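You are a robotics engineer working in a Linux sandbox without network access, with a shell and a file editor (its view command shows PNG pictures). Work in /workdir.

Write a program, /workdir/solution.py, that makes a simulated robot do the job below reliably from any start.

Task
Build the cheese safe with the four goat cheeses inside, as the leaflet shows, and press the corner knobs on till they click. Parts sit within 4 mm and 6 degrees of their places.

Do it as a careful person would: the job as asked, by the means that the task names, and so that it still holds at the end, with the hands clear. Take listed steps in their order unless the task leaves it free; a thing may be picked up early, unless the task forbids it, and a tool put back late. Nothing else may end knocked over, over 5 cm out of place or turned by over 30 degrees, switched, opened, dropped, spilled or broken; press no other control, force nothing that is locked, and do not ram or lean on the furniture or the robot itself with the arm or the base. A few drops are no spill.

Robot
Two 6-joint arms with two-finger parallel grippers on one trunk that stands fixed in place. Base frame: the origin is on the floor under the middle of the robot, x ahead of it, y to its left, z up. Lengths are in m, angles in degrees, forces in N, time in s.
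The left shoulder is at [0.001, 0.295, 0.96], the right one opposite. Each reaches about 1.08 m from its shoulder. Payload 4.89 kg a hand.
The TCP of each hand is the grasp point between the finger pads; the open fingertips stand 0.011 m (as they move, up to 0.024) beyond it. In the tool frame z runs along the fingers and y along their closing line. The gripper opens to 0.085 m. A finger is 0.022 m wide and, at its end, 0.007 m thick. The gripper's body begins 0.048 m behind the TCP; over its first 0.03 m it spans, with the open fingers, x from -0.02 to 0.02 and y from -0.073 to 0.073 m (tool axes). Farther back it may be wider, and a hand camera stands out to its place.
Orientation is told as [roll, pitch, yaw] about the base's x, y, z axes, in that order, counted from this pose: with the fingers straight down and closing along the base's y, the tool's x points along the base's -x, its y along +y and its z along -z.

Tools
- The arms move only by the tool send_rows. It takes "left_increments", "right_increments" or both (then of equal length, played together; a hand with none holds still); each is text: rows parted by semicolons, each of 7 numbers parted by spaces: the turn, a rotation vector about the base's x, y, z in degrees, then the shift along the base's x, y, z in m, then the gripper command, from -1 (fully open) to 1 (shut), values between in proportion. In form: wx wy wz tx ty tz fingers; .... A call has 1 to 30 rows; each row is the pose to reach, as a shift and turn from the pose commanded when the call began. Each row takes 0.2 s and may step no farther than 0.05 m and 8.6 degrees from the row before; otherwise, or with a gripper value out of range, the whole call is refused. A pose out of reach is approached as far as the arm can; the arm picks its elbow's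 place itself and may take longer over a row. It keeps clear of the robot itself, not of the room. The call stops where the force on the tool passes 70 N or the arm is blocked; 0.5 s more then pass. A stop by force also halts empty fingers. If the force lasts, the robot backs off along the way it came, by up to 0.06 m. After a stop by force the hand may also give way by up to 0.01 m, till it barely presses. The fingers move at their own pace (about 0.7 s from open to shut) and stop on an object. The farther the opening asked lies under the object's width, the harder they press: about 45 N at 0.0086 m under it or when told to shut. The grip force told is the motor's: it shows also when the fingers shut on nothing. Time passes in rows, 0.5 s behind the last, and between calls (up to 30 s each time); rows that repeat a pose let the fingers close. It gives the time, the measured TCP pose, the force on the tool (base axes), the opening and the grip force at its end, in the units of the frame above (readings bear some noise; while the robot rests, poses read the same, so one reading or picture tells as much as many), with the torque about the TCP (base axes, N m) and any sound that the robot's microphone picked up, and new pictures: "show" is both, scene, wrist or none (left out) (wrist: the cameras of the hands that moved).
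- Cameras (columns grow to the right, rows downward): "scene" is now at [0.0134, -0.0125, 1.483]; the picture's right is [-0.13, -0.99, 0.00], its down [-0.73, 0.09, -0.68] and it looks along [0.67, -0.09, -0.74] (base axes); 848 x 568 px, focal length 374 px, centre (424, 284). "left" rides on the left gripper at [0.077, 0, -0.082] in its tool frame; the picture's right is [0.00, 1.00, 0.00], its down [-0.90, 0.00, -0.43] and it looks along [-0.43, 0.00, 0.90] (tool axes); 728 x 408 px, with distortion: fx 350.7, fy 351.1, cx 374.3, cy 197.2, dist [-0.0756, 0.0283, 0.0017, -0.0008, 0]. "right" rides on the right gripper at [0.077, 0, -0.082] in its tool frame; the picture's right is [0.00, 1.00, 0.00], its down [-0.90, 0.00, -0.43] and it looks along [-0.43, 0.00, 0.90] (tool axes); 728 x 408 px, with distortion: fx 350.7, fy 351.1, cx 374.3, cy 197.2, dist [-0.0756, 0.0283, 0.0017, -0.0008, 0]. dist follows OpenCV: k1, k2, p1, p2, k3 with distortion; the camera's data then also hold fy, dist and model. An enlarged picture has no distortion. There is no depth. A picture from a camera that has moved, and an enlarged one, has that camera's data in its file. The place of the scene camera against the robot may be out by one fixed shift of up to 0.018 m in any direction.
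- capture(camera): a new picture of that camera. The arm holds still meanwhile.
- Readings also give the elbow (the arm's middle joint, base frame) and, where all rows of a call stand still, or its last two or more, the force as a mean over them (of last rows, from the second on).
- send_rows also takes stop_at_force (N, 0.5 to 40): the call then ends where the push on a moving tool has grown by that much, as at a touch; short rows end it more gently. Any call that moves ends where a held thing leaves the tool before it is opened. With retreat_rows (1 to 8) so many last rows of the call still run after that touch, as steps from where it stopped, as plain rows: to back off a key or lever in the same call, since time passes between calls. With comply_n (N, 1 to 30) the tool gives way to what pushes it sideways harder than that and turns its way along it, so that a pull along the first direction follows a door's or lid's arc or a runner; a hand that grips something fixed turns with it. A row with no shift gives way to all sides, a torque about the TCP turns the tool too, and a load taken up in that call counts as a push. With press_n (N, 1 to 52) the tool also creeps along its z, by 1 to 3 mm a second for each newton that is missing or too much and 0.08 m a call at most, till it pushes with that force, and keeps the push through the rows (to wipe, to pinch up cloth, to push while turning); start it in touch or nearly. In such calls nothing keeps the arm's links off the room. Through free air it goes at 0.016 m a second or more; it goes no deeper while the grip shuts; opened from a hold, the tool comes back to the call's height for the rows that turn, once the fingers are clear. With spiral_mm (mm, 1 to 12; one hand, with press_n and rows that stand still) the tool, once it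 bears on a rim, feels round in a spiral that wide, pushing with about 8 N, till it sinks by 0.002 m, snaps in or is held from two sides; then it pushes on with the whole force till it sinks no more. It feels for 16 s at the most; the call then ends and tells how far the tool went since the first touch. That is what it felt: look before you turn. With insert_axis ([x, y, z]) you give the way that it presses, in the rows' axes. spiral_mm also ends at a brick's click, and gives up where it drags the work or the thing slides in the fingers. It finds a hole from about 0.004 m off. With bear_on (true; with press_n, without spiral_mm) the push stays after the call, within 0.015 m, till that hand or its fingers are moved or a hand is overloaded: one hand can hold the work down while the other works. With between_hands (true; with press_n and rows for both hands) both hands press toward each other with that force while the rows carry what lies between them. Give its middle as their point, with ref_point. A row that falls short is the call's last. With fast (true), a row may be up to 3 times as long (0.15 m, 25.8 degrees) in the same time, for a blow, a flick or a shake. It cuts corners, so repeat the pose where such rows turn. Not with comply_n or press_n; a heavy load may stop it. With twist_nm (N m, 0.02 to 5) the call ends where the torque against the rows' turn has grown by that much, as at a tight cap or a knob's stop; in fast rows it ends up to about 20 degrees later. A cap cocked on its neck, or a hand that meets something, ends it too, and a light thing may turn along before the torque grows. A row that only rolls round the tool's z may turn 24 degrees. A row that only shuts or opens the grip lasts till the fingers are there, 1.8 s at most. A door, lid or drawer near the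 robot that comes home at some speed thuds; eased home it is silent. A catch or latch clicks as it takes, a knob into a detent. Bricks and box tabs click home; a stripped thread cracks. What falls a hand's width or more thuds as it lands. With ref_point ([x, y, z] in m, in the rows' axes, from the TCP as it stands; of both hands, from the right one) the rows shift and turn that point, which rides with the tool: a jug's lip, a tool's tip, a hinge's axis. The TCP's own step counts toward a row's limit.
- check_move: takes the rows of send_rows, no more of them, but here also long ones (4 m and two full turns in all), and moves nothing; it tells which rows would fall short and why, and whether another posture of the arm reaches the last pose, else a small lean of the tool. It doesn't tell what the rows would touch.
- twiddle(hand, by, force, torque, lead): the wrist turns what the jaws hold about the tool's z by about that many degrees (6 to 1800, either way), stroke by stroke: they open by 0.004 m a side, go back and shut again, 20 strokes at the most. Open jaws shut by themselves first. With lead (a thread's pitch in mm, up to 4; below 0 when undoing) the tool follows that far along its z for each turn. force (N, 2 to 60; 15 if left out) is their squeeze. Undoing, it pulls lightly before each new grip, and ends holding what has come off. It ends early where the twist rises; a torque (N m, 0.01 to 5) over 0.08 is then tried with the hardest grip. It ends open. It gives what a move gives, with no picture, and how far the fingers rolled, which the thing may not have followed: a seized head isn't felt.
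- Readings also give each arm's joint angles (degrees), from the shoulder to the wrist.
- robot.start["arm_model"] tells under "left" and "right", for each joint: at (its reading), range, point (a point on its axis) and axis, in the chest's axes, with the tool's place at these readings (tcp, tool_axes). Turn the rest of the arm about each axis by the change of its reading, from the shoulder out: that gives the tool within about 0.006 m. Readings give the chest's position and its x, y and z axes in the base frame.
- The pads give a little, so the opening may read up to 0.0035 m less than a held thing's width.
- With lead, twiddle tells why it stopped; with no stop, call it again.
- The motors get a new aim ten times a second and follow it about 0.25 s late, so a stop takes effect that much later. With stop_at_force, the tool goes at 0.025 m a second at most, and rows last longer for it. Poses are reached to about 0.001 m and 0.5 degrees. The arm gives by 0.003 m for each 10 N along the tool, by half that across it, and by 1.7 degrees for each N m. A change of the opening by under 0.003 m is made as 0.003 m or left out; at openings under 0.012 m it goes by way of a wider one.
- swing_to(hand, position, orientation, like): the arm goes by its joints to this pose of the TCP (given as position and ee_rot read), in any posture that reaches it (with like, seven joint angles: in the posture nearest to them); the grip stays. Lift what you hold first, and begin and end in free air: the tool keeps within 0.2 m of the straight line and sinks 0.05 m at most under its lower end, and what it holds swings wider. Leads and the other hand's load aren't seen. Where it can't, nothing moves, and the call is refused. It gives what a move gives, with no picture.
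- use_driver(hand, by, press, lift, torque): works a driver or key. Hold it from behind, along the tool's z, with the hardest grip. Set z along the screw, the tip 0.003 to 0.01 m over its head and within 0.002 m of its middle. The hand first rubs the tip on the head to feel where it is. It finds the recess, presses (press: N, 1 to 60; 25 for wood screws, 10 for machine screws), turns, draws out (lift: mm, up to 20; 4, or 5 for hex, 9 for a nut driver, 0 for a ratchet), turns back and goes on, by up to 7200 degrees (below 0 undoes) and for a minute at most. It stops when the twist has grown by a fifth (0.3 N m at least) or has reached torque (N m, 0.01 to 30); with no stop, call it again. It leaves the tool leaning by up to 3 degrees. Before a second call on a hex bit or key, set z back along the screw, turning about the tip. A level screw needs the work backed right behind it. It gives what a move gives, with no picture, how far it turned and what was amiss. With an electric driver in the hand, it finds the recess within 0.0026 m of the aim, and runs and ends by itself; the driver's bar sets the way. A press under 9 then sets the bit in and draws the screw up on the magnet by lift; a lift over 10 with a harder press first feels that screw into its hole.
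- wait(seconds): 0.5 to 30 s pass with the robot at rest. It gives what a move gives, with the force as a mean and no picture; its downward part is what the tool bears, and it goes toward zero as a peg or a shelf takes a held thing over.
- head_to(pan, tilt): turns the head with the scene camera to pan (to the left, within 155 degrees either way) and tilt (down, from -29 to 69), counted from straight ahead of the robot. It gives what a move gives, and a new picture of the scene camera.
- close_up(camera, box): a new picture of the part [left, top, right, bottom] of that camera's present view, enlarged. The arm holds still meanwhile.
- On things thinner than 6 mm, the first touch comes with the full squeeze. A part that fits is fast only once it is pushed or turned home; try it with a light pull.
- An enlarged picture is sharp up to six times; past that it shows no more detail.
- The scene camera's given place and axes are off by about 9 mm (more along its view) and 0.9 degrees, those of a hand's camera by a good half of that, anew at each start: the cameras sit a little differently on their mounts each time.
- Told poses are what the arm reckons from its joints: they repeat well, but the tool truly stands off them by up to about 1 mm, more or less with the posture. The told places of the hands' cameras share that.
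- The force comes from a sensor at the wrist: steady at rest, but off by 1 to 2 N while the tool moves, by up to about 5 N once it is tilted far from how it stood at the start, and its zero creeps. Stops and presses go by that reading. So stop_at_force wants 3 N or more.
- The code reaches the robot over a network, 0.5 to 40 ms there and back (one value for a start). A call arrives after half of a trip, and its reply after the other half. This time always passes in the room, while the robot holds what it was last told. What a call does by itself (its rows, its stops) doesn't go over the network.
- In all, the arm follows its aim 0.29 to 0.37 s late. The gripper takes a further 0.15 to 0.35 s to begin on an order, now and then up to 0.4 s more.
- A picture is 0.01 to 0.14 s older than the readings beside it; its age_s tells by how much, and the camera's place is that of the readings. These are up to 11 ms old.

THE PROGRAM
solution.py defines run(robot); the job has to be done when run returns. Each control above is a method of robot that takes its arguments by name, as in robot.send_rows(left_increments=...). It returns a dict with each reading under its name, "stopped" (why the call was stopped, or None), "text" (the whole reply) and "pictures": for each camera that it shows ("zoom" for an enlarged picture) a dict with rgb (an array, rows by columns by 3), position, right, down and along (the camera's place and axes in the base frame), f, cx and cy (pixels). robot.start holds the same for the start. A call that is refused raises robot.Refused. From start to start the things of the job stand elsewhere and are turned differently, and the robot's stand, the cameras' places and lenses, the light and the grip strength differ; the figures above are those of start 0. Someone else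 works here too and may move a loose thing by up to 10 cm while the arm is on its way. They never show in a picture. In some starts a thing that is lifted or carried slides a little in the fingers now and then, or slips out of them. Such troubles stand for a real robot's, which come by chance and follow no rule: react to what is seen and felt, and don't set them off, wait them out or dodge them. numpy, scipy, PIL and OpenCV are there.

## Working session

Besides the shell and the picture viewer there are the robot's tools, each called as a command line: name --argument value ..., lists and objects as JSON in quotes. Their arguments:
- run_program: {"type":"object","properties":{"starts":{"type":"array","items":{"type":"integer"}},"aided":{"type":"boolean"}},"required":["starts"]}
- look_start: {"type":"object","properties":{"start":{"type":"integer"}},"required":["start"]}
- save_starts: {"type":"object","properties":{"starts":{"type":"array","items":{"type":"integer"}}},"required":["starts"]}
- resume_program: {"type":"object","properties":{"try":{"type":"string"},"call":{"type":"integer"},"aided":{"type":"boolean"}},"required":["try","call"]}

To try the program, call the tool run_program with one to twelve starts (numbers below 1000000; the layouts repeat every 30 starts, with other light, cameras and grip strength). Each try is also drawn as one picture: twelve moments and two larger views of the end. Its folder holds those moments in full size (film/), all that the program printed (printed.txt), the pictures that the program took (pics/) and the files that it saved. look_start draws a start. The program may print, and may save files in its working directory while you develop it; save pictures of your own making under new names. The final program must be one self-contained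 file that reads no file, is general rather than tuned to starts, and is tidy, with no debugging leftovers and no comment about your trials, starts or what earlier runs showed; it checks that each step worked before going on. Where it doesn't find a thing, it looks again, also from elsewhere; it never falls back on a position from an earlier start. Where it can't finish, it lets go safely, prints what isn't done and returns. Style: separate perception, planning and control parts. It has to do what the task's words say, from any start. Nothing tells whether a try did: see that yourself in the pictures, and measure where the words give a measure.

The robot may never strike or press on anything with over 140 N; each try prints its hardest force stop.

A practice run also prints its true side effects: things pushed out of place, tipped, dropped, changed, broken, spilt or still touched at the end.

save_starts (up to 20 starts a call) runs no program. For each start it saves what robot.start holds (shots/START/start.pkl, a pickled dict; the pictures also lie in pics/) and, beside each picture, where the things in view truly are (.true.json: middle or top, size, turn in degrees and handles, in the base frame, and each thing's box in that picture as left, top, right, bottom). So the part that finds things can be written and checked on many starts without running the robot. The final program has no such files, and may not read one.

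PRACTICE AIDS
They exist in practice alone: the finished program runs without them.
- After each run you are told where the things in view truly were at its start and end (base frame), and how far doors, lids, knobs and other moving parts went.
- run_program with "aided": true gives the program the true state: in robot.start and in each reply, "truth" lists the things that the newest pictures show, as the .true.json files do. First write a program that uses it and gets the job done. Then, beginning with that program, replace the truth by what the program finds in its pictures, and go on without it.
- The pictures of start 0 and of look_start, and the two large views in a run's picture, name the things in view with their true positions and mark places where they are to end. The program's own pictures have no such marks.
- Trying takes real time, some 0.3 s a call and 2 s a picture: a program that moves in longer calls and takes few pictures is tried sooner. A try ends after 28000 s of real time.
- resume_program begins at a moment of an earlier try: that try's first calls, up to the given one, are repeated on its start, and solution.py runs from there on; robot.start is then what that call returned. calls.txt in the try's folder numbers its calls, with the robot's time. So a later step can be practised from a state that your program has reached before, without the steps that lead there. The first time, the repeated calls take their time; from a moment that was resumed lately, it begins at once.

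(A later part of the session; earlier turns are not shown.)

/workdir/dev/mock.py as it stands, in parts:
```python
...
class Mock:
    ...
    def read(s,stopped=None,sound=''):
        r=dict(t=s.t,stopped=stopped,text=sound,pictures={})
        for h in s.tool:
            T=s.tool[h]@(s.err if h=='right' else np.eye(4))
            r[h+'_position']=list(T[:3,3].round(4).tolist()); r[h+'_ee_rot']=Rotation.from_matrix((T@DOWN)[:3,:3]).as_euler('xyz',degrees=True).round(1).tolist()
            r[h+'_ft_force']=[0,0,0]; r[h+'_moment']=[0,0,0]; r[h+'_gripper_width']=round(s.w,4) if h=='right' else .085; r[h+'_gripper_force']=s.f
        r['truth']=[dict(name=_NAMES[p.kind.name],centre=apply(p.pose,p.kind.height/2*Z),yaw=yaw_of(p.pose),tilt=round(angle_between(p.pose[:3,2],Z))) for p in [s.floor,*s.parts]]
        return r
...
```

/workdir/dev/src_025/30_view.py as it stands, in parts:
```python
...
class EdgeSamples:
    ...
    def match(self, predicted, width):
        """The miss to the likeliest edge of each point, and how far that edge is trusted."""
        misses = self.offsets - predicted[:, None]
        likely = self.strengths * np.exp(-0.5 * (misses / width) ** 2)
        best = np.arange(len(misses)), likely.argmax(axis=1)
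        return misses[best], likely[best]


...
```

```bash
cd /workdir; grep -v "^   #" runs/025_start399/log.txt | cut -c1-170 | sed -n '1,75p'; echo ...; grep -v "^   #" runs/025_start399/log.txt | cut -c1-170 | tail -75
```

```text
  board [0.06, 0.43] -0.152 0.188 (np.float64(-0.44599999999999984), np.float64(0.44200000000000006))
  pads [ 0.     -0.0002  0.0025] 0.7858
mount (11.2 1.6 -2.4 mm; -0.0 0.2 0.7) q 0.88 floor [ 0.8232 -0.2687  0.7424] 
  board [0.09, 0.47] -0.144 0.184 (np.float64(-0.4380000000000001), np.float64(0.43799999999999994))
  facings roof [1218] False
  found roof 0 0.8143 4607.933 4
  facings rack [2528, -2031] False
  found rack 0 0.829 9062.3863 4
  facings cheese [150] False
  found cheese 0 0.9014 426.0 4
  facings cheese [184] False
  found cheese 0 0.9481 462.0 3
  facings cheese [180] False
  found cheese 0 0.9412 459.0 4
  facings cheese [151] False
  found cheese 0 0.9669 363.0 3
  facings front panel [1040, 876] [np.float64(0.31), np.float64(-0.26)]
  found front panel 0 0.8113 3979.643 4
  facings gauze panel [710] False
  found gauze panel 1 0.8374 2472.0 3
  facings gauze panel [686] False
  found gauze panel 0 0.8224 2517.0 3
  facings gauze panel [689] False
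  found gauze panel 0 0.8848 2058.0 3
  facings post [414, 229, 23, 209] False
  found post 0 0.7695 1887.0 4
  facings post [332, 187, 11, 165] False
  found post 0 0.8227 1218.0 3
  facings post [443, 245, -67, 135] False
  found post 0 0.8059 1731.0 4
  facings post [487, 322, 128, 266] False
  found post 0 0.8658 1542.0 4
  facings knob [101] False
  found knob 0 0.9419 258.0 4
  facings knob [82] False
  found knob 0 0.8889 243.0 4
  facings knob [76] False
  found knob 0 0.9385 195.0 3
  facings knob [80] False
  found knob 0 0.9286 210.0 3
  label [np.float64(0.3073783828766818), np.float64(-0.2630013924404505)]
found {'rack': 1, 'chees': 4, 'post': 4, 'gauze': 3, 'front': 1, 'roof': 1, 'knob': 4}
   roof [0.3404 0.0501 0.0002] 0.0 
   rack [-0.2999  0.1049 -0.0005] -0.0 
   cheese [ 0.1498 -0.1052  0.0001] 0.0 
   cheese [ 0.2303 -0.1051 -0.0001] 0.0 
   cheese [ 0.3106 -0.1051 -0.    ] 0.0 
   cheese [ 0.3907 -0.1051 -0.0001] 0.0 
   front panel [-0.2499 -0.062   0.0004] 89.9 
   gauze panel [-0.3059 -0.062   0.0006] 90.1 
   gauze panel [-0.3619 -0.0621  0.0005] 89.9 
   gauze panel [-0.418  -0.0618  0.0003] 89.8 
   post [0.145  0.0253 0.0005] 0.7 
   post [ 0.1449 -0.0347  0.0005] -0.0 
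   post [0.2002 0.0258 0.0002] 0.1 
   post [ 0.2001 -0.0344  0.0001] 0.4 
   knob [-0.14   -0.0481  0.0004] 0.0 
   knob [-0.14   -0.1081  0.0004] 0.0 
   knob [-0.195  -0.0481  0.0002] 0.0 
   knob [-0.1951 -0.1081  0.0003] 0.0 
== call 16 t 19 cpu 15 built 0
  job rack 0 0 45 0 190.6587
  option 18.7361 8
  job rack 0 0 60 0 191.4023
  facings rack [1944, -1671] False
 loose rack q 0.93/5085 (0.2 0.3 0.4 mm; 0.0 0.0 -0.0) 
 MISSED rack [0.6886 0.019  0.8168]
  facings rack [-355, -2355] False
  facings rack [1773, -1861] False
  found rack 0 0.9177 4821.0281 1
 loose rack q 0.92/4821 (-55.2 -4.1 0.3 mm; 0.0 0.0 6.4) 
  job rack 0 0 45 0 223.687
  option 26.8739 14
  job rack 0 0 60 0 224.437
  facings rack [1816, -1716] False
...
  facings post [237, 168, 179, 233] False
 loose post q 0.93/621 (-0.7 -0.6 0.1 mm; 0.0 0.0 -0.1) 
 held post q 0.84/881 vs grip (0.7 -0.2 0.0 mm; -0.0 -0.5 -0.2) 
 safe q 1.00/802  part vs seat (1.5 0.6 31.5 mm; -0.2 -0.4 -0.4)
  gap post (0, 0) 0.0009
 placed post 0 q 0.95/570 (-0.0 -0.2 0.2 mm; -0.1 -0.0 -0.1) 
== call 84 t 173 cpu 51 built 6
  job post 2 0 0 -10 98.599
  option 9.8505 6
  job post 2 0 270 5 106.3921
  facings post [59, 125, 165, 109] False
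 loose post q 0.93/441 (0.7 0.6 0.0 mm; 0.0 0.0 179.5) 
  job post 1 0 90 5 130.0462
  option 47.5268 13
  job post 1 0 0 10 133.9076
  option 50.2004 16
  job post 1 0 270 -5 134.2671
  option 47.5268 13
  job post 3 0 180 -5 154.1168
  facings post [186, 214, 100, 80] False
 loose post q 0.87/669 (0.5 0.6 -0.0 mm; 0.0 0.0 89.6) 
  job post 2 0 270 10 129.8301
  option 25.1154 14
  job post 1 0 90 5 153.8745
  facings post [34, -9, 117, 171] False
  facings post [34, -6, 117, 171] False
  found post 11 0.7851 726.0 1
 loose post q 0.79/726 (-0.8 -0.7 0.1 mm; 0.0 0.0 -90.3) 
  job post 1 0 0 10 125.768
  option 50.2118 16
  job post 1 0 270 -5 129.4679
  option 47.5233 13
  job post 1 0 90 10 135.1625
  option 61.7169 16
  job post 3 0 0 5 154.16
  facings post [195, 157, 93, 126] False
 loose post q 0.86/633 (-0.7 -0.7 0.0 mm; 0.0 0.0 0.8) 
 held post q 0.81/876 vs grip (-0.1 0.9 -0.4 mm; 0.3 -0.0 0.1) 
 safe q 1.00/677  part vs seat (-0.9 1.7 30.8 mm; 0.3 0.0 0.1)
  gap post (0, 0) 0.0001
 placed post 0 q 0.00/0 (0.0 0.0 0.0 mm; -0.0 -0.0 0.0) 
 placed post 1 q 0.94/582 (0.0 -0.2 -0.0 mm; -0.1 0.0 0.1) 
== call 99 t 203 cpu 57 built 7
  job post 3 0 0 5 153.7216
  option 45.0284 13
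  job post 3 0 90 5 158.0885
  option 51.3606 14
  job post 3 0 180 -5 162.7216
  option 49.3423 13
  job post 3 0 270 -5 211.9837
  facings post [263, 155, 51, 177] False
 loose post q 0.95/657 (0.8 -0.5 0.1 mm; 0.0 0.0 -0.7) 
 held post q 0.88/767 vs grip (-0.4 0.9 0.3 mm; 0.4 0.3 -0.2) 
 safe q 0.72/1131  part vs seat (-0.8 1.8 31.6 mm; 0.5 0.3 -0.4)
  gap post (0, 0) 0.0004
 placed post 0 q 0.99/900 (-0.1 -0.2 0.4 mm; -0.0 0.0 0.3) 
 placed post 1 q 0.97/312 (-0.4 -0.6 0.0 mm; -0.0 -0.0 0.3) 
 placed post 3 q 0.89/639 (-0.5 0.5 0.6 mm; 0.2 0.1 -0.4) 
== call 108 t 221 cpu 59 built 8
 MISHAP a post can't be reached
 placed post 0 q 0.78/243 (-0.3 0.2 0.0 mm; 0.0 0.0 -0.5) 
 placed post 1 q 0.97/489 (0.3 -0.4 -0.2 mm; -0.0 -0.1 -0.5) 
 placed post 3 q 0.98/408 (-0.5 0.1 0.1 mm; 0.0 -0.0 0.2) 
== call 110 t 226 cpu 59 built 8
 MISHAP a post can't be reached
 placed post 0 q 0.71/240 (-0.4 0.1 -0.0 mm; 0.0 0.0 -0.3) 
 placed post 1 q 0.97/486 (0.3 -0.4 -0.2 mm; -0.0 -0.1 -0.6) 
 placed post 3 q 0.95/411 (-0.4 0.1 0.1 mm; 0.0 -0.0 0.2) 
== call 112 t 226 cpu 59 built 8
 MISHAP a post can't be reached
 placed post 0 q 0.74/243 (-0.4 0.2 0.0 mm; 0.0 0.0 -0.5) 
 placed post 1 q 0.96/486 (0.3 -0.3 -0.1 mm; -0.0 -0.1 -0.6) 
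 placed post 3 q 0.96/411 (-0.4 0.1 0.1 mm; 0.0 -0.0 0.2) 
== call 114 t 228 cpu 59 built 8
end: calls 116 t 229.1 cpu 59
```

View /workdir/runs/025_start395/film.png

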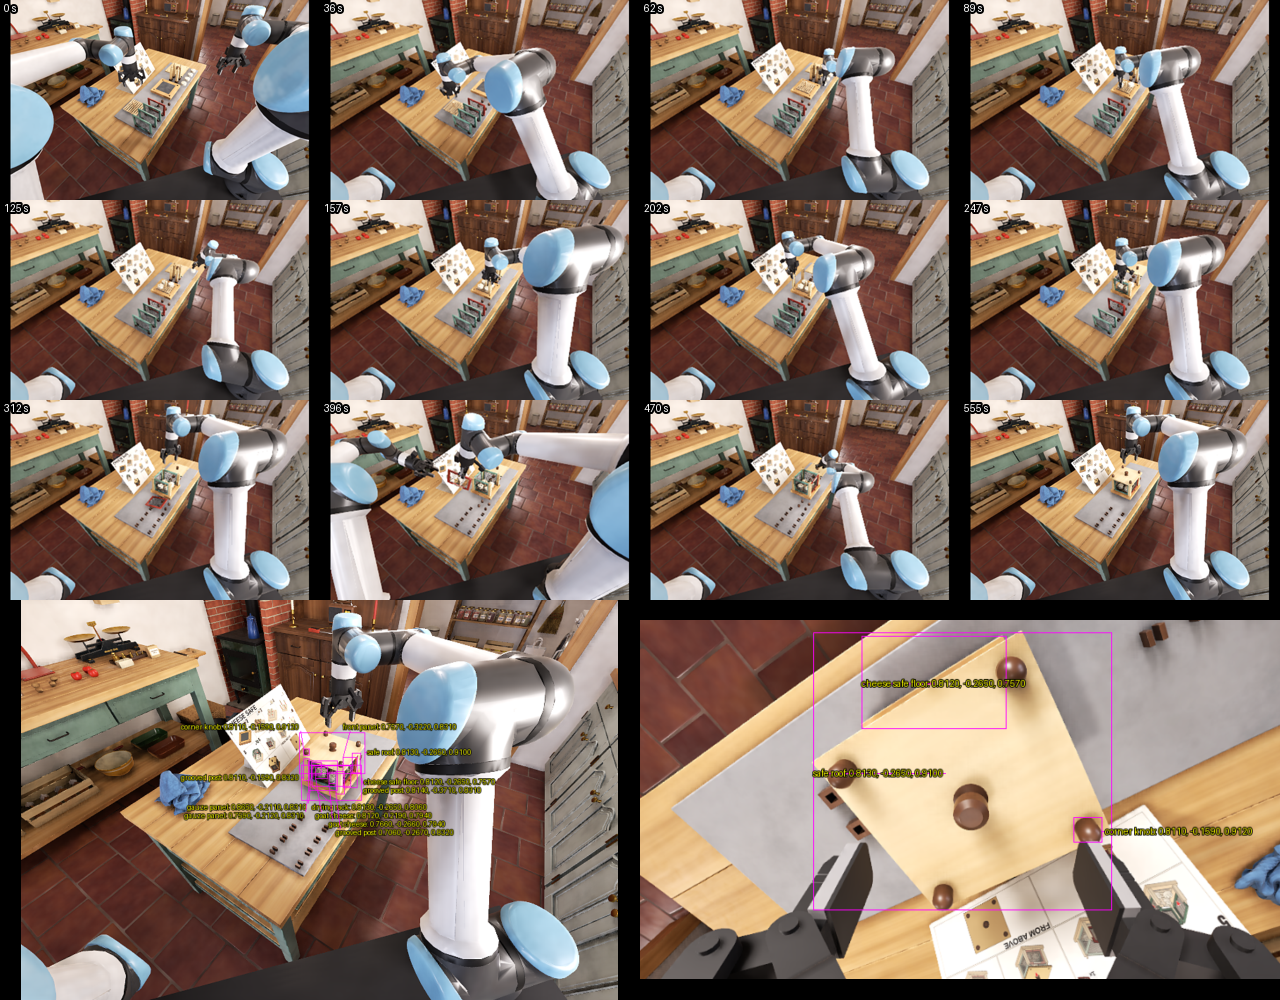

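```bash
cd /workdir; cat > /tmp/t10.py <<'EOF'
import glob,re,numpy as np
sv=[];si=[];fr=[];ra=[]
for f in sorted(glob.glob('/workdir/runs/0[12]*/log.txt')):
    run=f.split('/')[-2]; L=open(f).read().split('\n'); surveyed=False
    for i,l in enumerate(L):
        if l.startswith('found {') or l.startswith('== call'): surveyed=True
        m=re.match(r'\s+facings (post|rack|front panel) \[(.*?)\](.*)',l)
        if m:
            e=np.array(m[2].split(','),int)
            if m[1]=='post':
                if not surveyed and L[i+1].startswith('  found post'): s=np.sort(e); sv.append((s[-1]-s[-2],run,e.tolist()))
                elif surveyed and L[i+1].startswith(' loose'): si.append((e[0]-e[1:].max(),run,e.tolist(),L[i+1][6:90]))
            elif m[1]=='front panel': fr.append((run,surveyed,e.tolist(),re.sub('np.float64','',m[3])))
print(len(sv),'survey'); [print(x) for x in sorted(sv)[:14]]
print(len(si),'sight'); [print(x) for x in sorted(si)[:24]]
print([x for x in fr if x[0][:3]=='025'])
EOF
python /tmp/t10.py
```

```text
216 survey
(np.int64(31), '025_start401', [432, 401, 103, 151])
(np.int64(58), '012_start330', [388, 190, 103, 330])
(np.int64(63), '013_start338', [318, 255, 27, 111])
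(np.int64(67), '021_start352', [375, 308, 22, 86])
(np.int64(68), '025_start404', [290, 78, 18, 222])
(np.int64(71), '025_start396', [383, 312, -52, 94])
(np.int64(74), '013_start341', [345, 271, -4, 64])
(np.int64(75), '013_start336', [371, 296, 36, 113])
(np.int64(75), '021_start353', [467, 392, 177, 280])
(np.int64(76), '012_start324', [348, 93, 160, 424])
(np.int64(76), '021_start353', [428, 352, 205, 333])
(np.int64(78), '025_start397', [290, 212, 63, 144])
(np.int64(79), '024_start362', [365, 286, 16, 157])
(np.int64(80), '025_start402', [290, 45, 127, 370])
196 sight
(np.int64(-106), '025_start399', [59, 125, 165, 109], ' post q 0.93/441 (0.7 0.6 0.0 mm; 0.0 0.0 179.5) ')
(np.int64(-28), '025_start399', [186, 214, 100, 80], ' post q 0.87/669 (0.5 0.6 -0.0 mm; 0.0 0.0 89.6) ')
(np.int64(-13), '022_start359', [-233, -220, -320, -319], ' post q 0.09/477 (-0.9 2.3 0.1 mm; 0.0 0.0 87.7) err(95.5 5.0 58.4; yaw 88.4 tilt 10')
(np.int64(-11), '025_start394', [-13, -34, -25, -2], ' post q 0.39/663 (-1.5 -2.8 0.1 mm; 0.0 0.0 87.4) ')
(np.int64(4), '025_start399', [237, 168, 179, 233], ' post q 0.93/621 (-0.7 -0.6 0.1 mm; 0.0 0.0 -0.1) ')
(np.int64(8), '012_start323', [125, 69, 43, 117], ' post q 0.91/351 (0.8 0.0 -0.0 mm; 0.0 0.0 -0.3) err(0.1 0.8 0.8; yaw -0.5 tilt 0)')
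(np.int64(13), '024_start361', [130, -3, -15, 117], ' post q 0.83/468 (0.4 -0.3 0.0 mm; 0.0 0.0 -0.1) err(1.0 -0.7 0.7; yaw -1.0 tilt 0)')
(np.int64(14), '013_start338', [149, 135, 93, 107], ' post q 0.87/471 (-0.1 -0.6 0.0 mm; 0.0 0.0 -0.1) err(0.0 -0.5 0.9; yaw -0.5 tilt 0)')
(np.int64(15), '025_start394', [150, 135, 93, 103], ' post q 0.86/486 (-0.8 -0.1 -0.0 mm; 0.0 0.0 -0.1) ')
(np.int64(16), '021_start353', [171, 155, 83, 108], ' post q 0.94/441 (-0.6 -0.0 -0.1 mm; 0.0 0.0 -1.2) err(0.0 0.2 0.4; yaw 0.1 tilt 0)')
(np.int64(17), '013_start344', [117, 100, 33, 67], ' post q 0.82/441 (-0.4 0.6 0.1 mm; 0.0 0.0 -0.4) err(1.0 -0.4 -0.1; yaw 0.3 tilt 0)')
(np.int64(19), '013_start338', [118, 99, 73, 96], ' post q 0.82/435 (0.4 0.1 0.0 mm; 0.0 0.0 -0.2) err(0.2 -0.0 1.2; yaw 1.0 tilt 0)')
(np.int64(19), '021_start353', [172, 153, 24, 54], ' post q 0.90/495 (-0.8 0.1 -0.1 mm; 0.0 0.0 0.5) err(-0.3 0.6 0.3; yaw -0.4 tilt 0)')
(np.int64(20), '020_start350', [124, 104, 0, 40], ' post q 0.87/390 (0.0 0.3 -0.1 mm; 0.0 0.0 0.6) err(0.8 0.5 0.9; yaw -0.3 tilt 0)')
(np.int64(20), '025_start400', [174, 154, 12, 28], ' post q 0.91/480 (-0.2 -0.1 0.0 mm; 0.0 0.0 -0.8) ')
(np.int64(21), '012_start328', [150, 129, 87, 114], ' post q 0.86/486 (-0.5 -0.8 0.0 mm; 0.0 0.0 -0.4) err(0.3 -0.1 0.8; yaw -1.0 tilt 0)')
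(np.int64(21), '021_start352', [129, 108, 32, 67], ' post q 0.87/399 (0.1 0.8 -0.1 mm; 0.0 0.0 -1.1) err(0.5 0.2 1.5; yaw 0.1 tilt 0)')
(np.int64(21), '021_start354', [163, 142, 117, 121], ' post q 0.84/555 (-0.3 -0.3 -0.0 mm; 0.0 0.0 -0.5) err(-0.1 0.3 1.3; yaw 0.3 tilt 0)')
(np.int64(21), '025_start397', [117, 96, -18, 16], ' post q 0.81/453 (-0.6 0.0 -0.0 mm; 0.0 0.0 1.1) ')
(np.int64(23), '012_start328', [94, 13, -18, 71], ' post q 0.82/348 (0.5 -1.0 -0.1 mm; 0.0 0.0 -0.9) err(1.4 -0.3 0.9; yaw -1.7 tilt 0)')
(np.int64(23), '020_start350', [130, 107, 39, 48], ' post q 0.85/429 (0.2 0.1 -0.1 mm; 0.0 0.0 -0.9) err(0.3 0.3 0.9; yaw -0.3 tilt 0)')
(np.int64(23), '021_start354', [144, 121, 39, 55], ' post q 0.92/393 (-0.2 0.9 -0.0 mm; 0.0 0.0 0.6) err(0.5 1.7 1.3; yaw 0.4 tilt 0)')
(np.int64(24), '013_start335', [214, 190, 111, 139], ' post q 0.92/576 (0.4 -1.3 0.0 mm; 0.0 0.0 0.6) err(0.6 -0.6 0.4; yaw 0.4 tilt 0)')
(np.int64(24), '013_start342', [145, 121, 66, 82], ' post q 0.87/456 (-0.3 0.4 -0.1 mm; 0.0 0.0 -0.5) err(-0.1 0.4 0.8; yaw 0.8 tilt 0)')
[('025_start394', False, [1178, 1078], ' [(0.31), (-0.25)]'), ('025_start394', True, [312, 290], ' [0.0, 0.0]'), ('025_start395', False, [1130, 991], ' [(0.32), (-0.28)]'), ('025_start395', True, [339, 312], ' [0.0, 0.0]'), ('025_start396', False, [1363, 1134], ' [(0.74), (-0.25)]'), ('025_start396', True, [455, 354], ' [0.0, 0.0]'), ('025_start397', False, [1054, 1005], ' [(0.32), (-0.27)]'), ('025_start397', True, [333, 299], ' [0.0, 0.0]'), ('025_start398', False, [1112, 939], ' [(0.29), (-0.26)]'), ('025_start398', True, [436, 469], ' [0.0, 0.0]'), ('025_start399', False, [1040, 876], ' [(0.31), (-0.26)]'), ('025_start400', False, [1076, 913], ' [(0.31), (-0.27)]'), ('025_start400', True, [280, 250], ' [0.0, 0.0]'), ('025_start401',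 False, [1054, 872], ' [(0.3), (-0.29)]'), ('025_start401', True, [312, 284], ' [0.0, 0.0]'), ('025_start402', False, [1057, 923], ' [(0.29), (-0.29)]'), ('025_start402', True, [636, 476], ' [0.0, 0.0]'), ('025_start403', False, [1264, 1134], ' [(0.3), (-0.26)]'), ('025_start403', True, [650, 666], ' [0.0, 0.0]'), ('025_start404', False, [981, 929], ' [(0.33), (-0.25)]'), ('025_start404', True, [320, 283], ' [0.0, 0.0]'), ('025_start405', False, [1225, 1015], ' [(0.31), (-0.24)]'), ('025_start405', True, [298, 276], ' [0.0, 0.0]')]
```

```bash
cd /workdir; wc -l src/*.py; cat src/38_world.py
```

```text
    23 src/00_head.py
   235 src/10_geom.py
   241 src/20_kit.py
   351 src/30_view.py
   181 src/35_find.py
   151 src/36_stray.py
   292 src/38_world.py
   424 src/40_plan.py
   246 src/42_rescue.py
   126 src/50_arm.py
   539 src/60_build.py
  2809 total
@dataclass(eq=False)
class Part:
    kind: Kind
    pose: np.ndarray
    views: tuple = ()  # once it has fallen: the views that show how it lies

    @property
    def middle(self):
        return self.kind.shape.middle(self.pose)


@functools.lru_cache(maxsize=None)
def skeleton(posts, roofed):
    """The floor with the posts in the given slots, and perhaps the roof: what the safe is measured by."""
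    pieces = [POST.shape.moved(POST.slots[slot]) for slot in posts]
    return sum(pieces + [ROOF.shape.moved(ROOF.slots[0])] * roofed, FLOOR.shape)


class World:
    """What is known of the table: the board, the safe so far, and the parts that are still loose."""

    BOARD_THICKNESS = 0.012
    STRAY = 0.12  # how far around its last place a thing is looked for
    BACKDROP = Shape([Solid([(x, y, z) for x in (-0.6, 0.6)
                             for y, z in ((0, 0), (0.05, 0.28), (0.3, 0.28), (0.3, 0))])])

    def __init__(self, board):
        self.set_board(board)
        self.built = []     # (kind, slot) of each part in the safe
        self.proud = set()  # the slots whose knobs may not be pressed home
        self.loose = []
        self.stands = []    # a Part for each stand, of the kind that it is for
        self.helper = []    # the bodies of the other arm while it holds a part
        self.palette = None
        self.last_seen = board.pose  # the pose of the part that was lost last

    def set_board(self, board):
        """Takes the table as endless."""
        table, slab = block(1.5, 1.5, -0.1, -self.BOARD_THICKNESS), box(board.xs, board.ys, (-0.1, 0))
        self.board, self.floor, self.ground = board, board.pose.copy(), (Shape([table, slab]), board.pose)

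    @property
    def leaflet(self):
        """The body that the leaflet stands in: all behind the board, or behind a part that has fallen there."""
        backs = [apply(inverse(self.board.pose) @ part.pose, part.kind.body.corners)[:, 1].max() + 0.01
                 for part in self.loose if part.views]
        return self.BACKDROP, self.board.pose @ shift(max([self.board.ys[1], *backs]) * Y)

    def free_slots(self, kind):
        return [slot for slot in range(len(kind.slots)) if (kind, slot) not in self.built]

    def loose_parts(self, kind):
        return [part for part in self.loose if part.kind is kind]

    def missing(self, kind):
        return len(self.free_slots(kind)) - len(self.loose_parts(kind))

    def lose(self, part, under=None):
        """Counts a part as missing, since it was at its place or fell from under a pose."""
        self.loose = [other for other in self.loose if other is not part]
        self.last_seen = part.pose if under is None else at_height(under, self.board.pose)

    def unknown(self):
        """The room over the board in which a missing part may stand, as a list of bodies."""
        heights = [kind.height for kind in LEAFLET_STEPS if self.missing(kind)]
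        room = self.board.widened(0.1, 0)
        return [(Shape([box(room.xs, room.ys, (0, max(heights)))]), room.pose)] if heights else []

    def skeleton(self):
        return skeleton(tuple(sorted(slot for kind, slot in self.built if kind is POST)), (ROOF, 0) in self.built)

    def contents(self):
        """The bodies in the safe that don't belong to its skeleton."""
        return [(kind.body, self.floor @ kind.slots[slot]) for kind, slot in self.built
                if kind not in (POST, ROOF)]

    def around(self, without=None):
        """The bodies around the safe, save for one part and the stand that it is in."""
        stands = [stand for stand in self.stands if without is None or not self.stands_in(without, stand)]
        return ([(part.kind.body, part.pose) for part in self.loose if part is not without]
                + [(stand.kind.stand, stand.pose) for stand in stands])

    @staticmethod
    def stands_in(part, stand):
        return part.kind is stand.kind and distance(part.pose, stand.pose) < 0.02 and tilt_of(part.pose) < 10

    def bodies(self, without=None):
        """All bodies on the board, save for a loose part or a (kind, slot) in the safe."""
        built = [(kind.body, self.floor @ kind.slots[slot]) for kind, slot in self.built if (kind, slot) != without]
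        return [(FLOOR.body, self.floor), *built, *self.around(without if isinstance(without, Part) else None)]

    def scenery(self):
        """All that the cameras are known to show, as (sort, shape, pose)."""
        board, table = self.board, self.board.widened(0.13, 0.012)
        parts = [Part(FLOOR, self.floor), *self.loose,
                 *(Part(kind, self.floor @ kind.slots[slot]) for kind, slot in self.built)]
        return [("board", Shape([box(board.xs, board.ys, (-self.BOARD_THICKNESS, 0))]), board.pose),
                ("table", Shape([box(table.xs, table.ys, (-0.03, -self.BOARD_THICKNESS))]), board.pose),
                *(("stand", stand.kind.stand, stand.pose) for stand in self.stands),
                *(("gauze", part.kind.gauze, part.pose) for part in parts if part.kind.gauze),
                *((part.kind, part.kind.shape, part.pose) for part in parts)]

    def align(self, views):
        sights = [(self.skeleton(), self.floor, [*self.contents(), *self.around()]),
                  *((part.kind.shape, part.pose, self.bodies(part)) for part in self.loose)]
        for view in views:
            align(view, sights)

    def find(self, kind, count, views, area, witnesses, without=None):
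        others = [(shape, pose) for shape, pose in self.bodies(without) if shape is not kind.stand]
        return find(kind, count, views, area, others, witnesses)

    def search(self, kind, views):
        """Adds the parts of a kind that are still missing and stand on the board."""
        for fit in self.find(kind, self.missing(kind), views, self.board.widened(0.1, 0.05), 2):
            self.loose.append(Part(kind, fit.pose))
            if kind.stand:
                self.stands.append(Part(kind, fit.pose))

    def suspects(self, kind, views):
        """Where a missing part may lie by these views, the likeliest first."""
        area = self.board.widened(0.16, 0.07, pitch=0.004)
        if kind not in self.palette.chances:
            return [Part(kind, fit.pose) for fit in self.find(kind, 1, views, area, 1)]
        volume = Volume(kind, views, self.scenery(), self.palette, area, (-0.014, 0.22))
        fits = [measure_stray(kind, guess, views[-6:], self.bodies(), self.ground, self.last_seen)
                for guess in volume.guesses(3)]
        note("suspects", fits, kind, self)
        fits.sort(key=lambda fit: -fit.quality)
        return [Part(kind, fit.pose) for fit in fits if fit.quality > 0.45 and self.has_room(kind, fit.pose)]

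    def has_room(self, kind, pose, without=None):
        """Whether a part at this pose is neither sunk in something nor the double of a known one."""
        bodies = self.bodies(without)
        doubles = (shape is kind.body and np.linalg.norm(shape.middle(other) - shape.middle(pose)) < 0.01
                   for shape, other in bodies)
        return not any(doubles) and not overlaps(kind, pose, [self.ground, *bodies], 0.006)

    def notice_knocks(self, kind, views):
        """Follows the parts that a falling one has pushed askew in their stands; of its kind, they may be gone."""
        for part in [part for part in self.loose if part.kind.stand and not part.views]:
            others = self.bodies(part)
            fit = measure_freely(part.kind, part.pose, views, others, 0.003)
            if fit.quality < 0.7:
                askew = (part.pose @ turn(4 * axis) for axis in circle(1, 0, sides=8))
                fit = max([fit, *(measure_freely(part.kind, pose, views, others, 0.003) for pose in askew)],
                          key=lambda fit: fit.quality)
            note("knock", part.kind.name, fit.quality, fit.length, tilt_of(fit.pose))
            if fit.witnesses(150) >= 2 and fit.quality > 0.75 and 2 < tilt_of(fit.pose) < 10:
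                part.pose = fit.pose
            elif part.kind is kind and fit.length > 1000 and fit.quality < 0.45:
                self.loose.remove(part)

    def measure_fallen(self, part, views, origin):
        """Fits a fallen part in these views and its earlier ones; returns how many of these bear it out."""
        kind, others = part.kind, [*self.bodies(part), *self.helper]
        part.views = (*(view for view in part.views if view not in views), *views)[-4:]
        rough = measure_stray(kind, part.pose, part.views, others, self.ground, origin)
        fit = measure_freely(kind, rough.pose, views, others, 0.001)
        note("fallen", part, rough, fit, self)
        part.pose = settled(kind, fit.pose, part.pose)
        return fit.witnesses(40) if fit.convincing and self.has_room(kind, part.pose, part) else 0

    def find_near(self, part, views):
        area = Area(part.pose, (-self.STRAY, self.STRAY), (-self.STRAY, self.STRAY))
        return self.find(part.kind, 1, views, area, 1, part)

    def measure_loose(self, part, view):
        """Fits a loose part anew and tells whether it is there. If it isn't, it counts as missing."""
        found = self.measure_fallen(part, [view], part.pose) if part.views else self.measure_standing(part, view)
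        if not found:
            self.lose(part)
        return found

    def measure_standing(self, part, view):
        """Fits a part that stands, also round about in case it was moved, and tells whether it is there."""
        fit = measure_surely(part.kind, part.pose, [view], self.bodies(part))
        if fit.quality < max(0.8, part.kind.clear):
            fit = max([fit, *self.find_near(part, [view])], key=lambda fit: fit.quality)
        note("loose", part.kind.name, fit, part.pose)
        turned_round = part.kind is FRONT and turn_between(part.pose, fit.pose) > 60
        if not fit.convincing or fit.quality < part.kind.clear or turned_round:
            return False
        part.pose = fit.pose
        return True

    def notice_moves(self, views, without):
        """Follows those other loose parts that the views show elsewhere now; tells whether there were any."""
        moved = False
        for part in self.loose:
            if part is without or part.kind.stand or part.views:
                continue
            fit = measure(part.kind, part.pose, views, self.bodies(part), 0.002)
            if fit.length > 4000 * part.kind.shape.radius and fit.quality < 0.45:
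                found = self.find_near(part, views)
                note("gone", part.kind.name, fit.quality, fit.length, [fit.quality for fit in found])
                if found and found[0].quality > 0.75:
                    part.pose, moved = found[0].pose, True
        return moved

    def read_label(self, views):
        """Turns the loose front panel the way that its label shows; tells whether the views show that."""
        for part in self.loose_parts(FRONT):
            poses = part.pose, part.pose @ turn(180 * Z)
            evidence = [label_evidence(pose, views, self.bodies(part)) for pose in poses]
            note("label", evidence)
            part.pose = poses[np.argmax(evidence)]
            return max(evidence) > 0.05
        return False

    def take_stock(self, kind, floor, views):
        """Checks the slots of a kind against the views. A part that is off its place counts as loose."""
        spread = (0.003, 0.003, 0.0015, 0.5, 0.5, 2 * bool(kind.symmetry))
        for slot, seat in enumerate(kind.slots):
            filled = (kind, slot) in self.built
            if not filled and not self.missing(kind):
                continue
            fit = fit_shape(kind.shape, floor @ seat, views, spread, self.bodies((kind, slot)),
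                            reaches=(0.006, 0.003, 0.0015, 0.001))
            note("placed", kind.name, fit, floor @ seat, slot)
            if fit.length < 3000 * kind.shape.radius or 0.4 < fit.quality < 0.7:
                continue
            rotation, vector = difference(floor @ seat, fit.pose)
            if kind is KNOB and (vector[2] > 0.002 or not filled) and fit.convincing:
                self.proud.add(slot)
                vector[2] = 0
            self.built = [entry for entry in self.built if entry != (kind, slot)]
            if fit.convincing and np.linalg.norm(vector) < 0.003 and np.linalg.norm(rotation) < 4:
                self.built.append((kind, slot))
            elif fit.convincing:
                self.loose.append(Part(kind, levelled(fit.pose)))
            elif filled:
                self.last_seen = floor @ seat

    def measure_safe(self, views, taken_up=None, held=()):
        """Fits the safe, also round about in case it was moved.

        The pose's slight tilt is the wrist's, and holds for these views alone.
        """

        def fitted(guess, doubt, reaches):
            moved = guess @ inverse(self.floor)
            others = [*((shape, moved @ pose) for shape, pose in self.contents()),
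                      *self.around(taken_up), *held]
            return fit_shape(self.skeleton(), guess, views, (doubt, doubt, 0.0007, 0.25, 0.25, 250 * doubt), others,
                             reaches=reaches)

        fit = fitted(self.floor, 0.002, (0.004, 0.002, 0.001))
        if fit.quality < 0.7:
            kind, level = (FLOOR, 0) if self.free_slots(ROOF) else (ROOF, WALL_TOP)
            area = Area(self.floor @ shift(level * Z), (-self.STRAY, self.STRAY), (-self.STRAY, self.STRAY))
            for _, pose in spot(kind, views, area, 5):
                quarter = 90 * (yaw_of(inverse(self.floor) @ pose) > 45)
                found = fitted(pose @ shift(-level * Z) @ turn(-quarter * Z), 0.006, (0.012, 0.006, 0.003, 0.001))
                if found.length > 300 and found.quality > max(fit.quality + 0.1, 0.7):
                    fit = found
        if fit.convincing:
            self.floor = levelled(fit.pose)
            self.floor[2, 3] = self.board.pose[2, 3]
        return fit


def measure_held(kind, grip, tool, views, others):
    """Fits the part in the hand, which may have slid along the pads or turned between them."""
    guess = tool @ inverse(grip)
    upward = guess[:3, 2]
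    closing = unit(np.cross(upward, np.cross(tool[:3, 1], upward)))
    pads = frame(np.column_stack([np.cross(closing, upward), closing, upward]),
                 apply(tool, (fingertip(kind.hold.width) - kind.hold.depth) * Z))
    twist = 0.5 if kind.symmetry else 0

    def fitted(along, down, swing):
        slid = pads @ shift((along, 0, -down)) @ turn(swing * Y) @ inverse(pads)
        return fit_shape(kind.shape, slid @ guess, views, (0.0008, 0.0005, 0.0008, 0.25, 0.6, twist), others,
                         axes=slid @ pads, reaches=(0.003, 0.0015, 0.001, 0.0006))

    def merit(fit):
        """A part slides down or swings more readily than it slides sideways."""
        sideways = apply(inverse(pads) @ fit.pose @ inverse(guess), pads[:3, 3])[0]
        return fit.quality - min(40 * abs(sideways), 0.12)

    firm = fitted(0, 0, 0)
    if firm.quality > (0.93 if kind.gauze else 0.87):
        return firm
    near = [*itertools.product((0,), (0, 0.004, 0.008, 0.012), (-6, -3, 0, 3, 6)),
            *itertools.product((-0.013, -0.008, -0.004, 0.004, 0.008, 0.013), (0, 0.005), (0,))]
    slipped = max(itertools.starmap(fitted, near), key=merit)
    if slipped.quality < 0.6 and kind.stand:
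        far = itertools.product((-0.005, 0, 0.005), np.arange(0, 0.025, 0.006), range(-28, 29, 4))
        slipped = max([slipped, *(fit for fit in itertools.starmap(fitted, far) if fit.quality > 0.72)], key=merit)
    return slipped if merit(slipped) > merit(firm) + 0.06 else firm
```

```bash
cd /workdir; cat src/35_find.py
```

```text
@dataclass
class Area:
    """A level rectangle to search in: its frame, its ranges along that frame's x and y, and a grid."""

    pose: np.ndarray
    xs: tuple
    ys: tuple
    pitch: float = 0.003

    def widened(self, along, across, **changes):
        return replace(self, xs=np.add(self.xs, (-along, along)), ys=np.add(self.ys, (-across, across)), **changes)

    def grid(self, height=0.0, rim=0):
        """The grid's points in the base frame, with rim more of them on each side."""
        xs, ys = (low + self.pitch * np.arange(-rim, round((high - low) / self.pitch) + 1 + rim)
                  for low, high in (self.xs, self.ys))
        x, y = np.meshgrid(xs, ys)
        return apply(self.pose, np.dstack([x, y, np.full_like(x, height)]))


def rim_points(solid, count=20):
    """Points round the solid as seen from above, and the outward direction at each."""
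    flat = np.unique(solid.corners[:, :2].round(6), axis=0)
    ring = flat[ConvexHull(flat).vertices]
    sides = np.roll(ring, -1, axis=0) - ring
    ends = np.cumsum(np.linalg.norm(sides, axis=1))
    marks = (np.arange(count) + 0.5) * ends[-1] / count
    index = np.searchsorted(ends, marks)
    along = unit(sides[index])
    return ring[index] + sides[index] - (ends[index] - marks)[:, None] * along, along[:, ::-1] * (1, -1)


def contrasts(kind, views, area, yaws):
    """For each turn and each place of the area's grid, how far it stands out the way this kind of part does."""
    rim = int((1.5 * kind.half_width + 0.03) / area.pitch)
    rows, columns = area.grid().shape[:2]
    scores = np.zeros((len(yaws), rows, columns), np.float32)
    for solid, height, tone in kind.contrasts:
        points, outward = rim_points(solid)
        pairs = np.stack([points - 0.8 * area.pitch * outward, points + 2 * area.pitch * outward], axis=1)
        total, weight = np.zeros_like(scores), np.full_like(scores, 0.25 * len(points))
        grid = area.grid(height, rim)
        for view in views:
            seen = view.sample(view.uncovered, grid)
            layer = view.sample(view.tones, grid) @ np.float32(np.divide(tone, np.dot(tone, tone)))
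            for index, yaw in enumerate(yaws):
                for pair in np.round(pairs @ turn(yaw * Z)[:2, :2].T / area.pitch).astype(int) + rim:
                    inside, outside = (np.s_[y:y + rows, x:x + columns] for x, y in pair)
                    valid = seen[inside] * seen[outside]
                    total[index] += valid * np.clip(layer[inside] - layer[outside], -0.5, 1)
                    weight[index] += valid
        scores += total / weight / len(kind.contrasts)
    return scores


def spot(kind, views, area, count):
    """The places in the area that look most like this kind of part, as (contrast, rough pose)."""
    period = min(kind.lookalike or kind.symmetry, 180)
    yaws = np.arange(0, period, 6 if kind.half_width > 0.03 else 30) if period else (0,)
    scores, cells = contrasts(kind, views, area, yaws), area.grid()
    best, best_yaw = scores.max(axis=0), np.take(yaws, scores.argmax(axis=0))
    peaks = np.argwhere((best == ndimage.maximum_filter(best, 7)) & (best > 0.2))
    return [(best[peak], frame(area.pose[:3, :3], cells[peak]) @ turn(best_yaw[peak] * Z))
            for peak in sorted(map(tuple, peaks), key=lambda peak: -best[peak])[:count]]


def measure(kind, guess, views, others, doubt):
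    """The fit of a part that stands level, about that far from the guess."""
    swing = min(8, np.degrees(doubt / kind.half_width)) if kind.symmetry else 0
    reaches = [reach for reach in (0.012, 0.006, 0.003, 0.0015, 0.001) if reach <= 2 * doubt]
    return fit_shape(kind.shape, guess, views, (doubt, doubt, 0.0005, 0, 0, swing), others, reaches=reaches)


def label_evidence(pose, views, others):
    """Above 0 if the views show the front panel's label where this pose has it, below 0 if they show none."""
    label, rail = (apply(pose, [(side * x, -0.004, z) for side in (-1, 1) for x in xs for z in (0.1095, 0.1125)])
                   for xs in (np.linspace(0.002, 0.028, 7), np.linspace(0.037, 0.053, 5)))
    total = 0.0
    for view in views:
        frontal = unit(label.mean(axis=0) - view.pose[:3, 3]) @ pose[:3, 1]
        tones = [view.tones_at(points, others) for points in (label, rail)]
        if frontal > 0.25 and min(map(len, tones)) > 6:
            paler = np.median(tones[0][:, 2]) - np.median(tones[1][:, 2])
            total += frontal * (np.clip(paler / -REDDER[2], 0, 1) - 0.5)
    return total


def measure_surely(kind, guess, views, others):
    """Measures a part, and tries the shifts and turns after which it looks much the same."""
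    fit = measure(kind, guess, views, others, 0.002)
    echoes = [fit.pose @ shift(echo) for echo in kind.echoes if not echo[2]]
    fit = best_of([fit, *(measure(kind, echo, views, others, 0.002) for echo in echoes)])
    turns = np.arange(kind.lookalike, kind.symmetry, kind.lookalike) if kind.lookalike else ()
    fits = [fit, *(measure(kind, fit.pose @ turn(angle * Z), views, others, 0.001) for angle in turns)]
    note("facings", kind.name, [round(fit.evidence) for fit in fits], kind is FRONT and [round(label_evidence(fit.pose, views, others), 2) for fit in fits])
    return max(fits, key=lambda fit: label_evidence(fit.pose, views, others)) if kind is FRONT else best_of(fits)


def taken(point, bodies):
    return any(shape.gap(apply(inverse(pose), point)) < 0.009 for shape, pose in bodies)


def overlaps(kind, pose, bodies, depth=0.0025):
    """Whether a part at this pose is sunk that deep in one of the bodies, other than a stand of its kind."""
    points, middle = apply(pose, kind.body.skin), kind.body.middle(pose)
    near = [(shape, other) for shape, other in bodies
            if np.linalg.norm(middle - shape.middle(other)) < kind.body.radius + shape.radius]
    return any(shape.gap(apply(inverse(other), points)).min() < -depth for shape, other in near
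               if shape is not kind.stand)


def find(kind, count, views, area, others, witnesses):
    """The fits of up to count parts of a kind in the area, each borne out by that many views."""
    if count < 1:
        return []
    others, found = list(others), []
    turns = np.arange(-2, 3) * (3 if kind.half_width > 0.03 else 15) if kind.symmetry else (0,)
    guesses = (guess for _, guess in spot(kind, views, area, 300) if not taken(kind.body.middle(guess), others))
    guesses, tried = itertools.islice(guesses, 8 + 4 * count), []

    def likely(fit):
        return (fit.length > 3000 * kind.shape.radius and fit.quality > 0.4 and not overlaps(kind, fit.pose, others)
                and contrasts(kind, views, Area(fit.pose, (0, 0), (0, 0)), (0,)).item() > 0.1)

    while len(found) < count:
        tried = [measure(kind, fit.pose, views, others, 0.002) for fit in tried if likely(fit)]
        for guess in guesses:
            snapped = snap(kind.shape, [guess @ turn(angle * Z) for angle in turns], views, others)
            tried.append(measure(kind, snapped, views, others, 0.002))
            if tried[-1].quality > 0.7 and likely(tried[-1]):
                break
        best = max(filter(likely, tried), key=lambda fit: fit.quality, default=None)
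        tried = [fit for fit in tried if fit is not best]
        best = best and measure_surely(kind, best.pose, views, others)
        if best is None or not best.convincing:
            break
        note("found", kind.name, len(tried), best.quality, best.length, best.witnesses(2000 * kind.shape.radius))
        if best.witnesses(2000 * kind.shape.radius) >= witnesses:
            found.append(best)
            others.append((kind.body, best.pose))
    return found


def find_floor(view):
    """The pose of the safe's floor in a picture of the whole table, or None."""
    fits = []
    for height in np.arange(0.55, 0.96, 0.05):
        area = Area(shift(height * Z), (0.3, 1.2), (-0.8, 0.8), 0.007)
        for contrast, guess in spot(FLOOR, [view], area, 2):
            fit = fit_shape(FLOOR.shape, guess, [view], (0.03, 0.03, 0.03, 0, 0, 5), reaches=(0.012, 0.006, 0.003))
            if contrast > 0.45 and fit.quality > 0.7:
                fits.append((contrast + fit.quality, fit.pose))
    return max(fits, key=lambda pair: pair[0])[1] if fits else None


def grey_span(views, pose, reach, sides):
    """Where along the pose's y the grey board ends on each side, and the lesser step in tone there."""
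    grid = Area(pose, sides, (-reach, reach), 0.004).grid()
    masks = [view.sample(view.uncovered, grid) for view in views]
    layers = [view.sample(view.tones[..., 1], grid) for view in views]
    seen = sum(masks) > 0.5
    yellow = sum(layer * mask for layer, mask in zip(layers, masks)) / (sum(masks) + 1e-6)
    profile = np.array([np.percentile(row[shown], 15) if shown.sum() > 10 else np.nan
                        for row, shown in zip(yellow, seen)])
    rise = ndimage.uniform_filter1d(np.nan_to_num(profile[4:] - profile[:-4]), 3)
    across = apply(inverse(pose), grid[2:-2, 0])[:, 1]
    low, high = np.argmax(-rise * (across < -0.06)), np.argmax(rise * (across > 0.06))
    return (across[low], across[high]), min(-rise[low], rise[high])


def find_board(views, middle):
    """The grey board, whose edges run along the axes of a pose on it.

    Its x runs along its length, and its front, at -y, is the long side toward the robot.
    """
    poses = [middle @ turn(angle * Z) for angle in (0, 90, 180, 270)]
    spans = [(*grey_span(views, pose, 0.32, (-0.3, 0.3)), pose) for pose in poses if pose[:2, 1] @ pose[:2, 3] > 0]
    (front, back), _, pose = max(spans, key=lambda span: span[1])
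    ends = grey_span(views, pose @ turn(-90 * Z), 0.65, (-back, -front))[0]
    note("board", [round(float(span[1]), 2) for span in spans], front, back, ends)
    return Area(pose, ends, (front, back))
```

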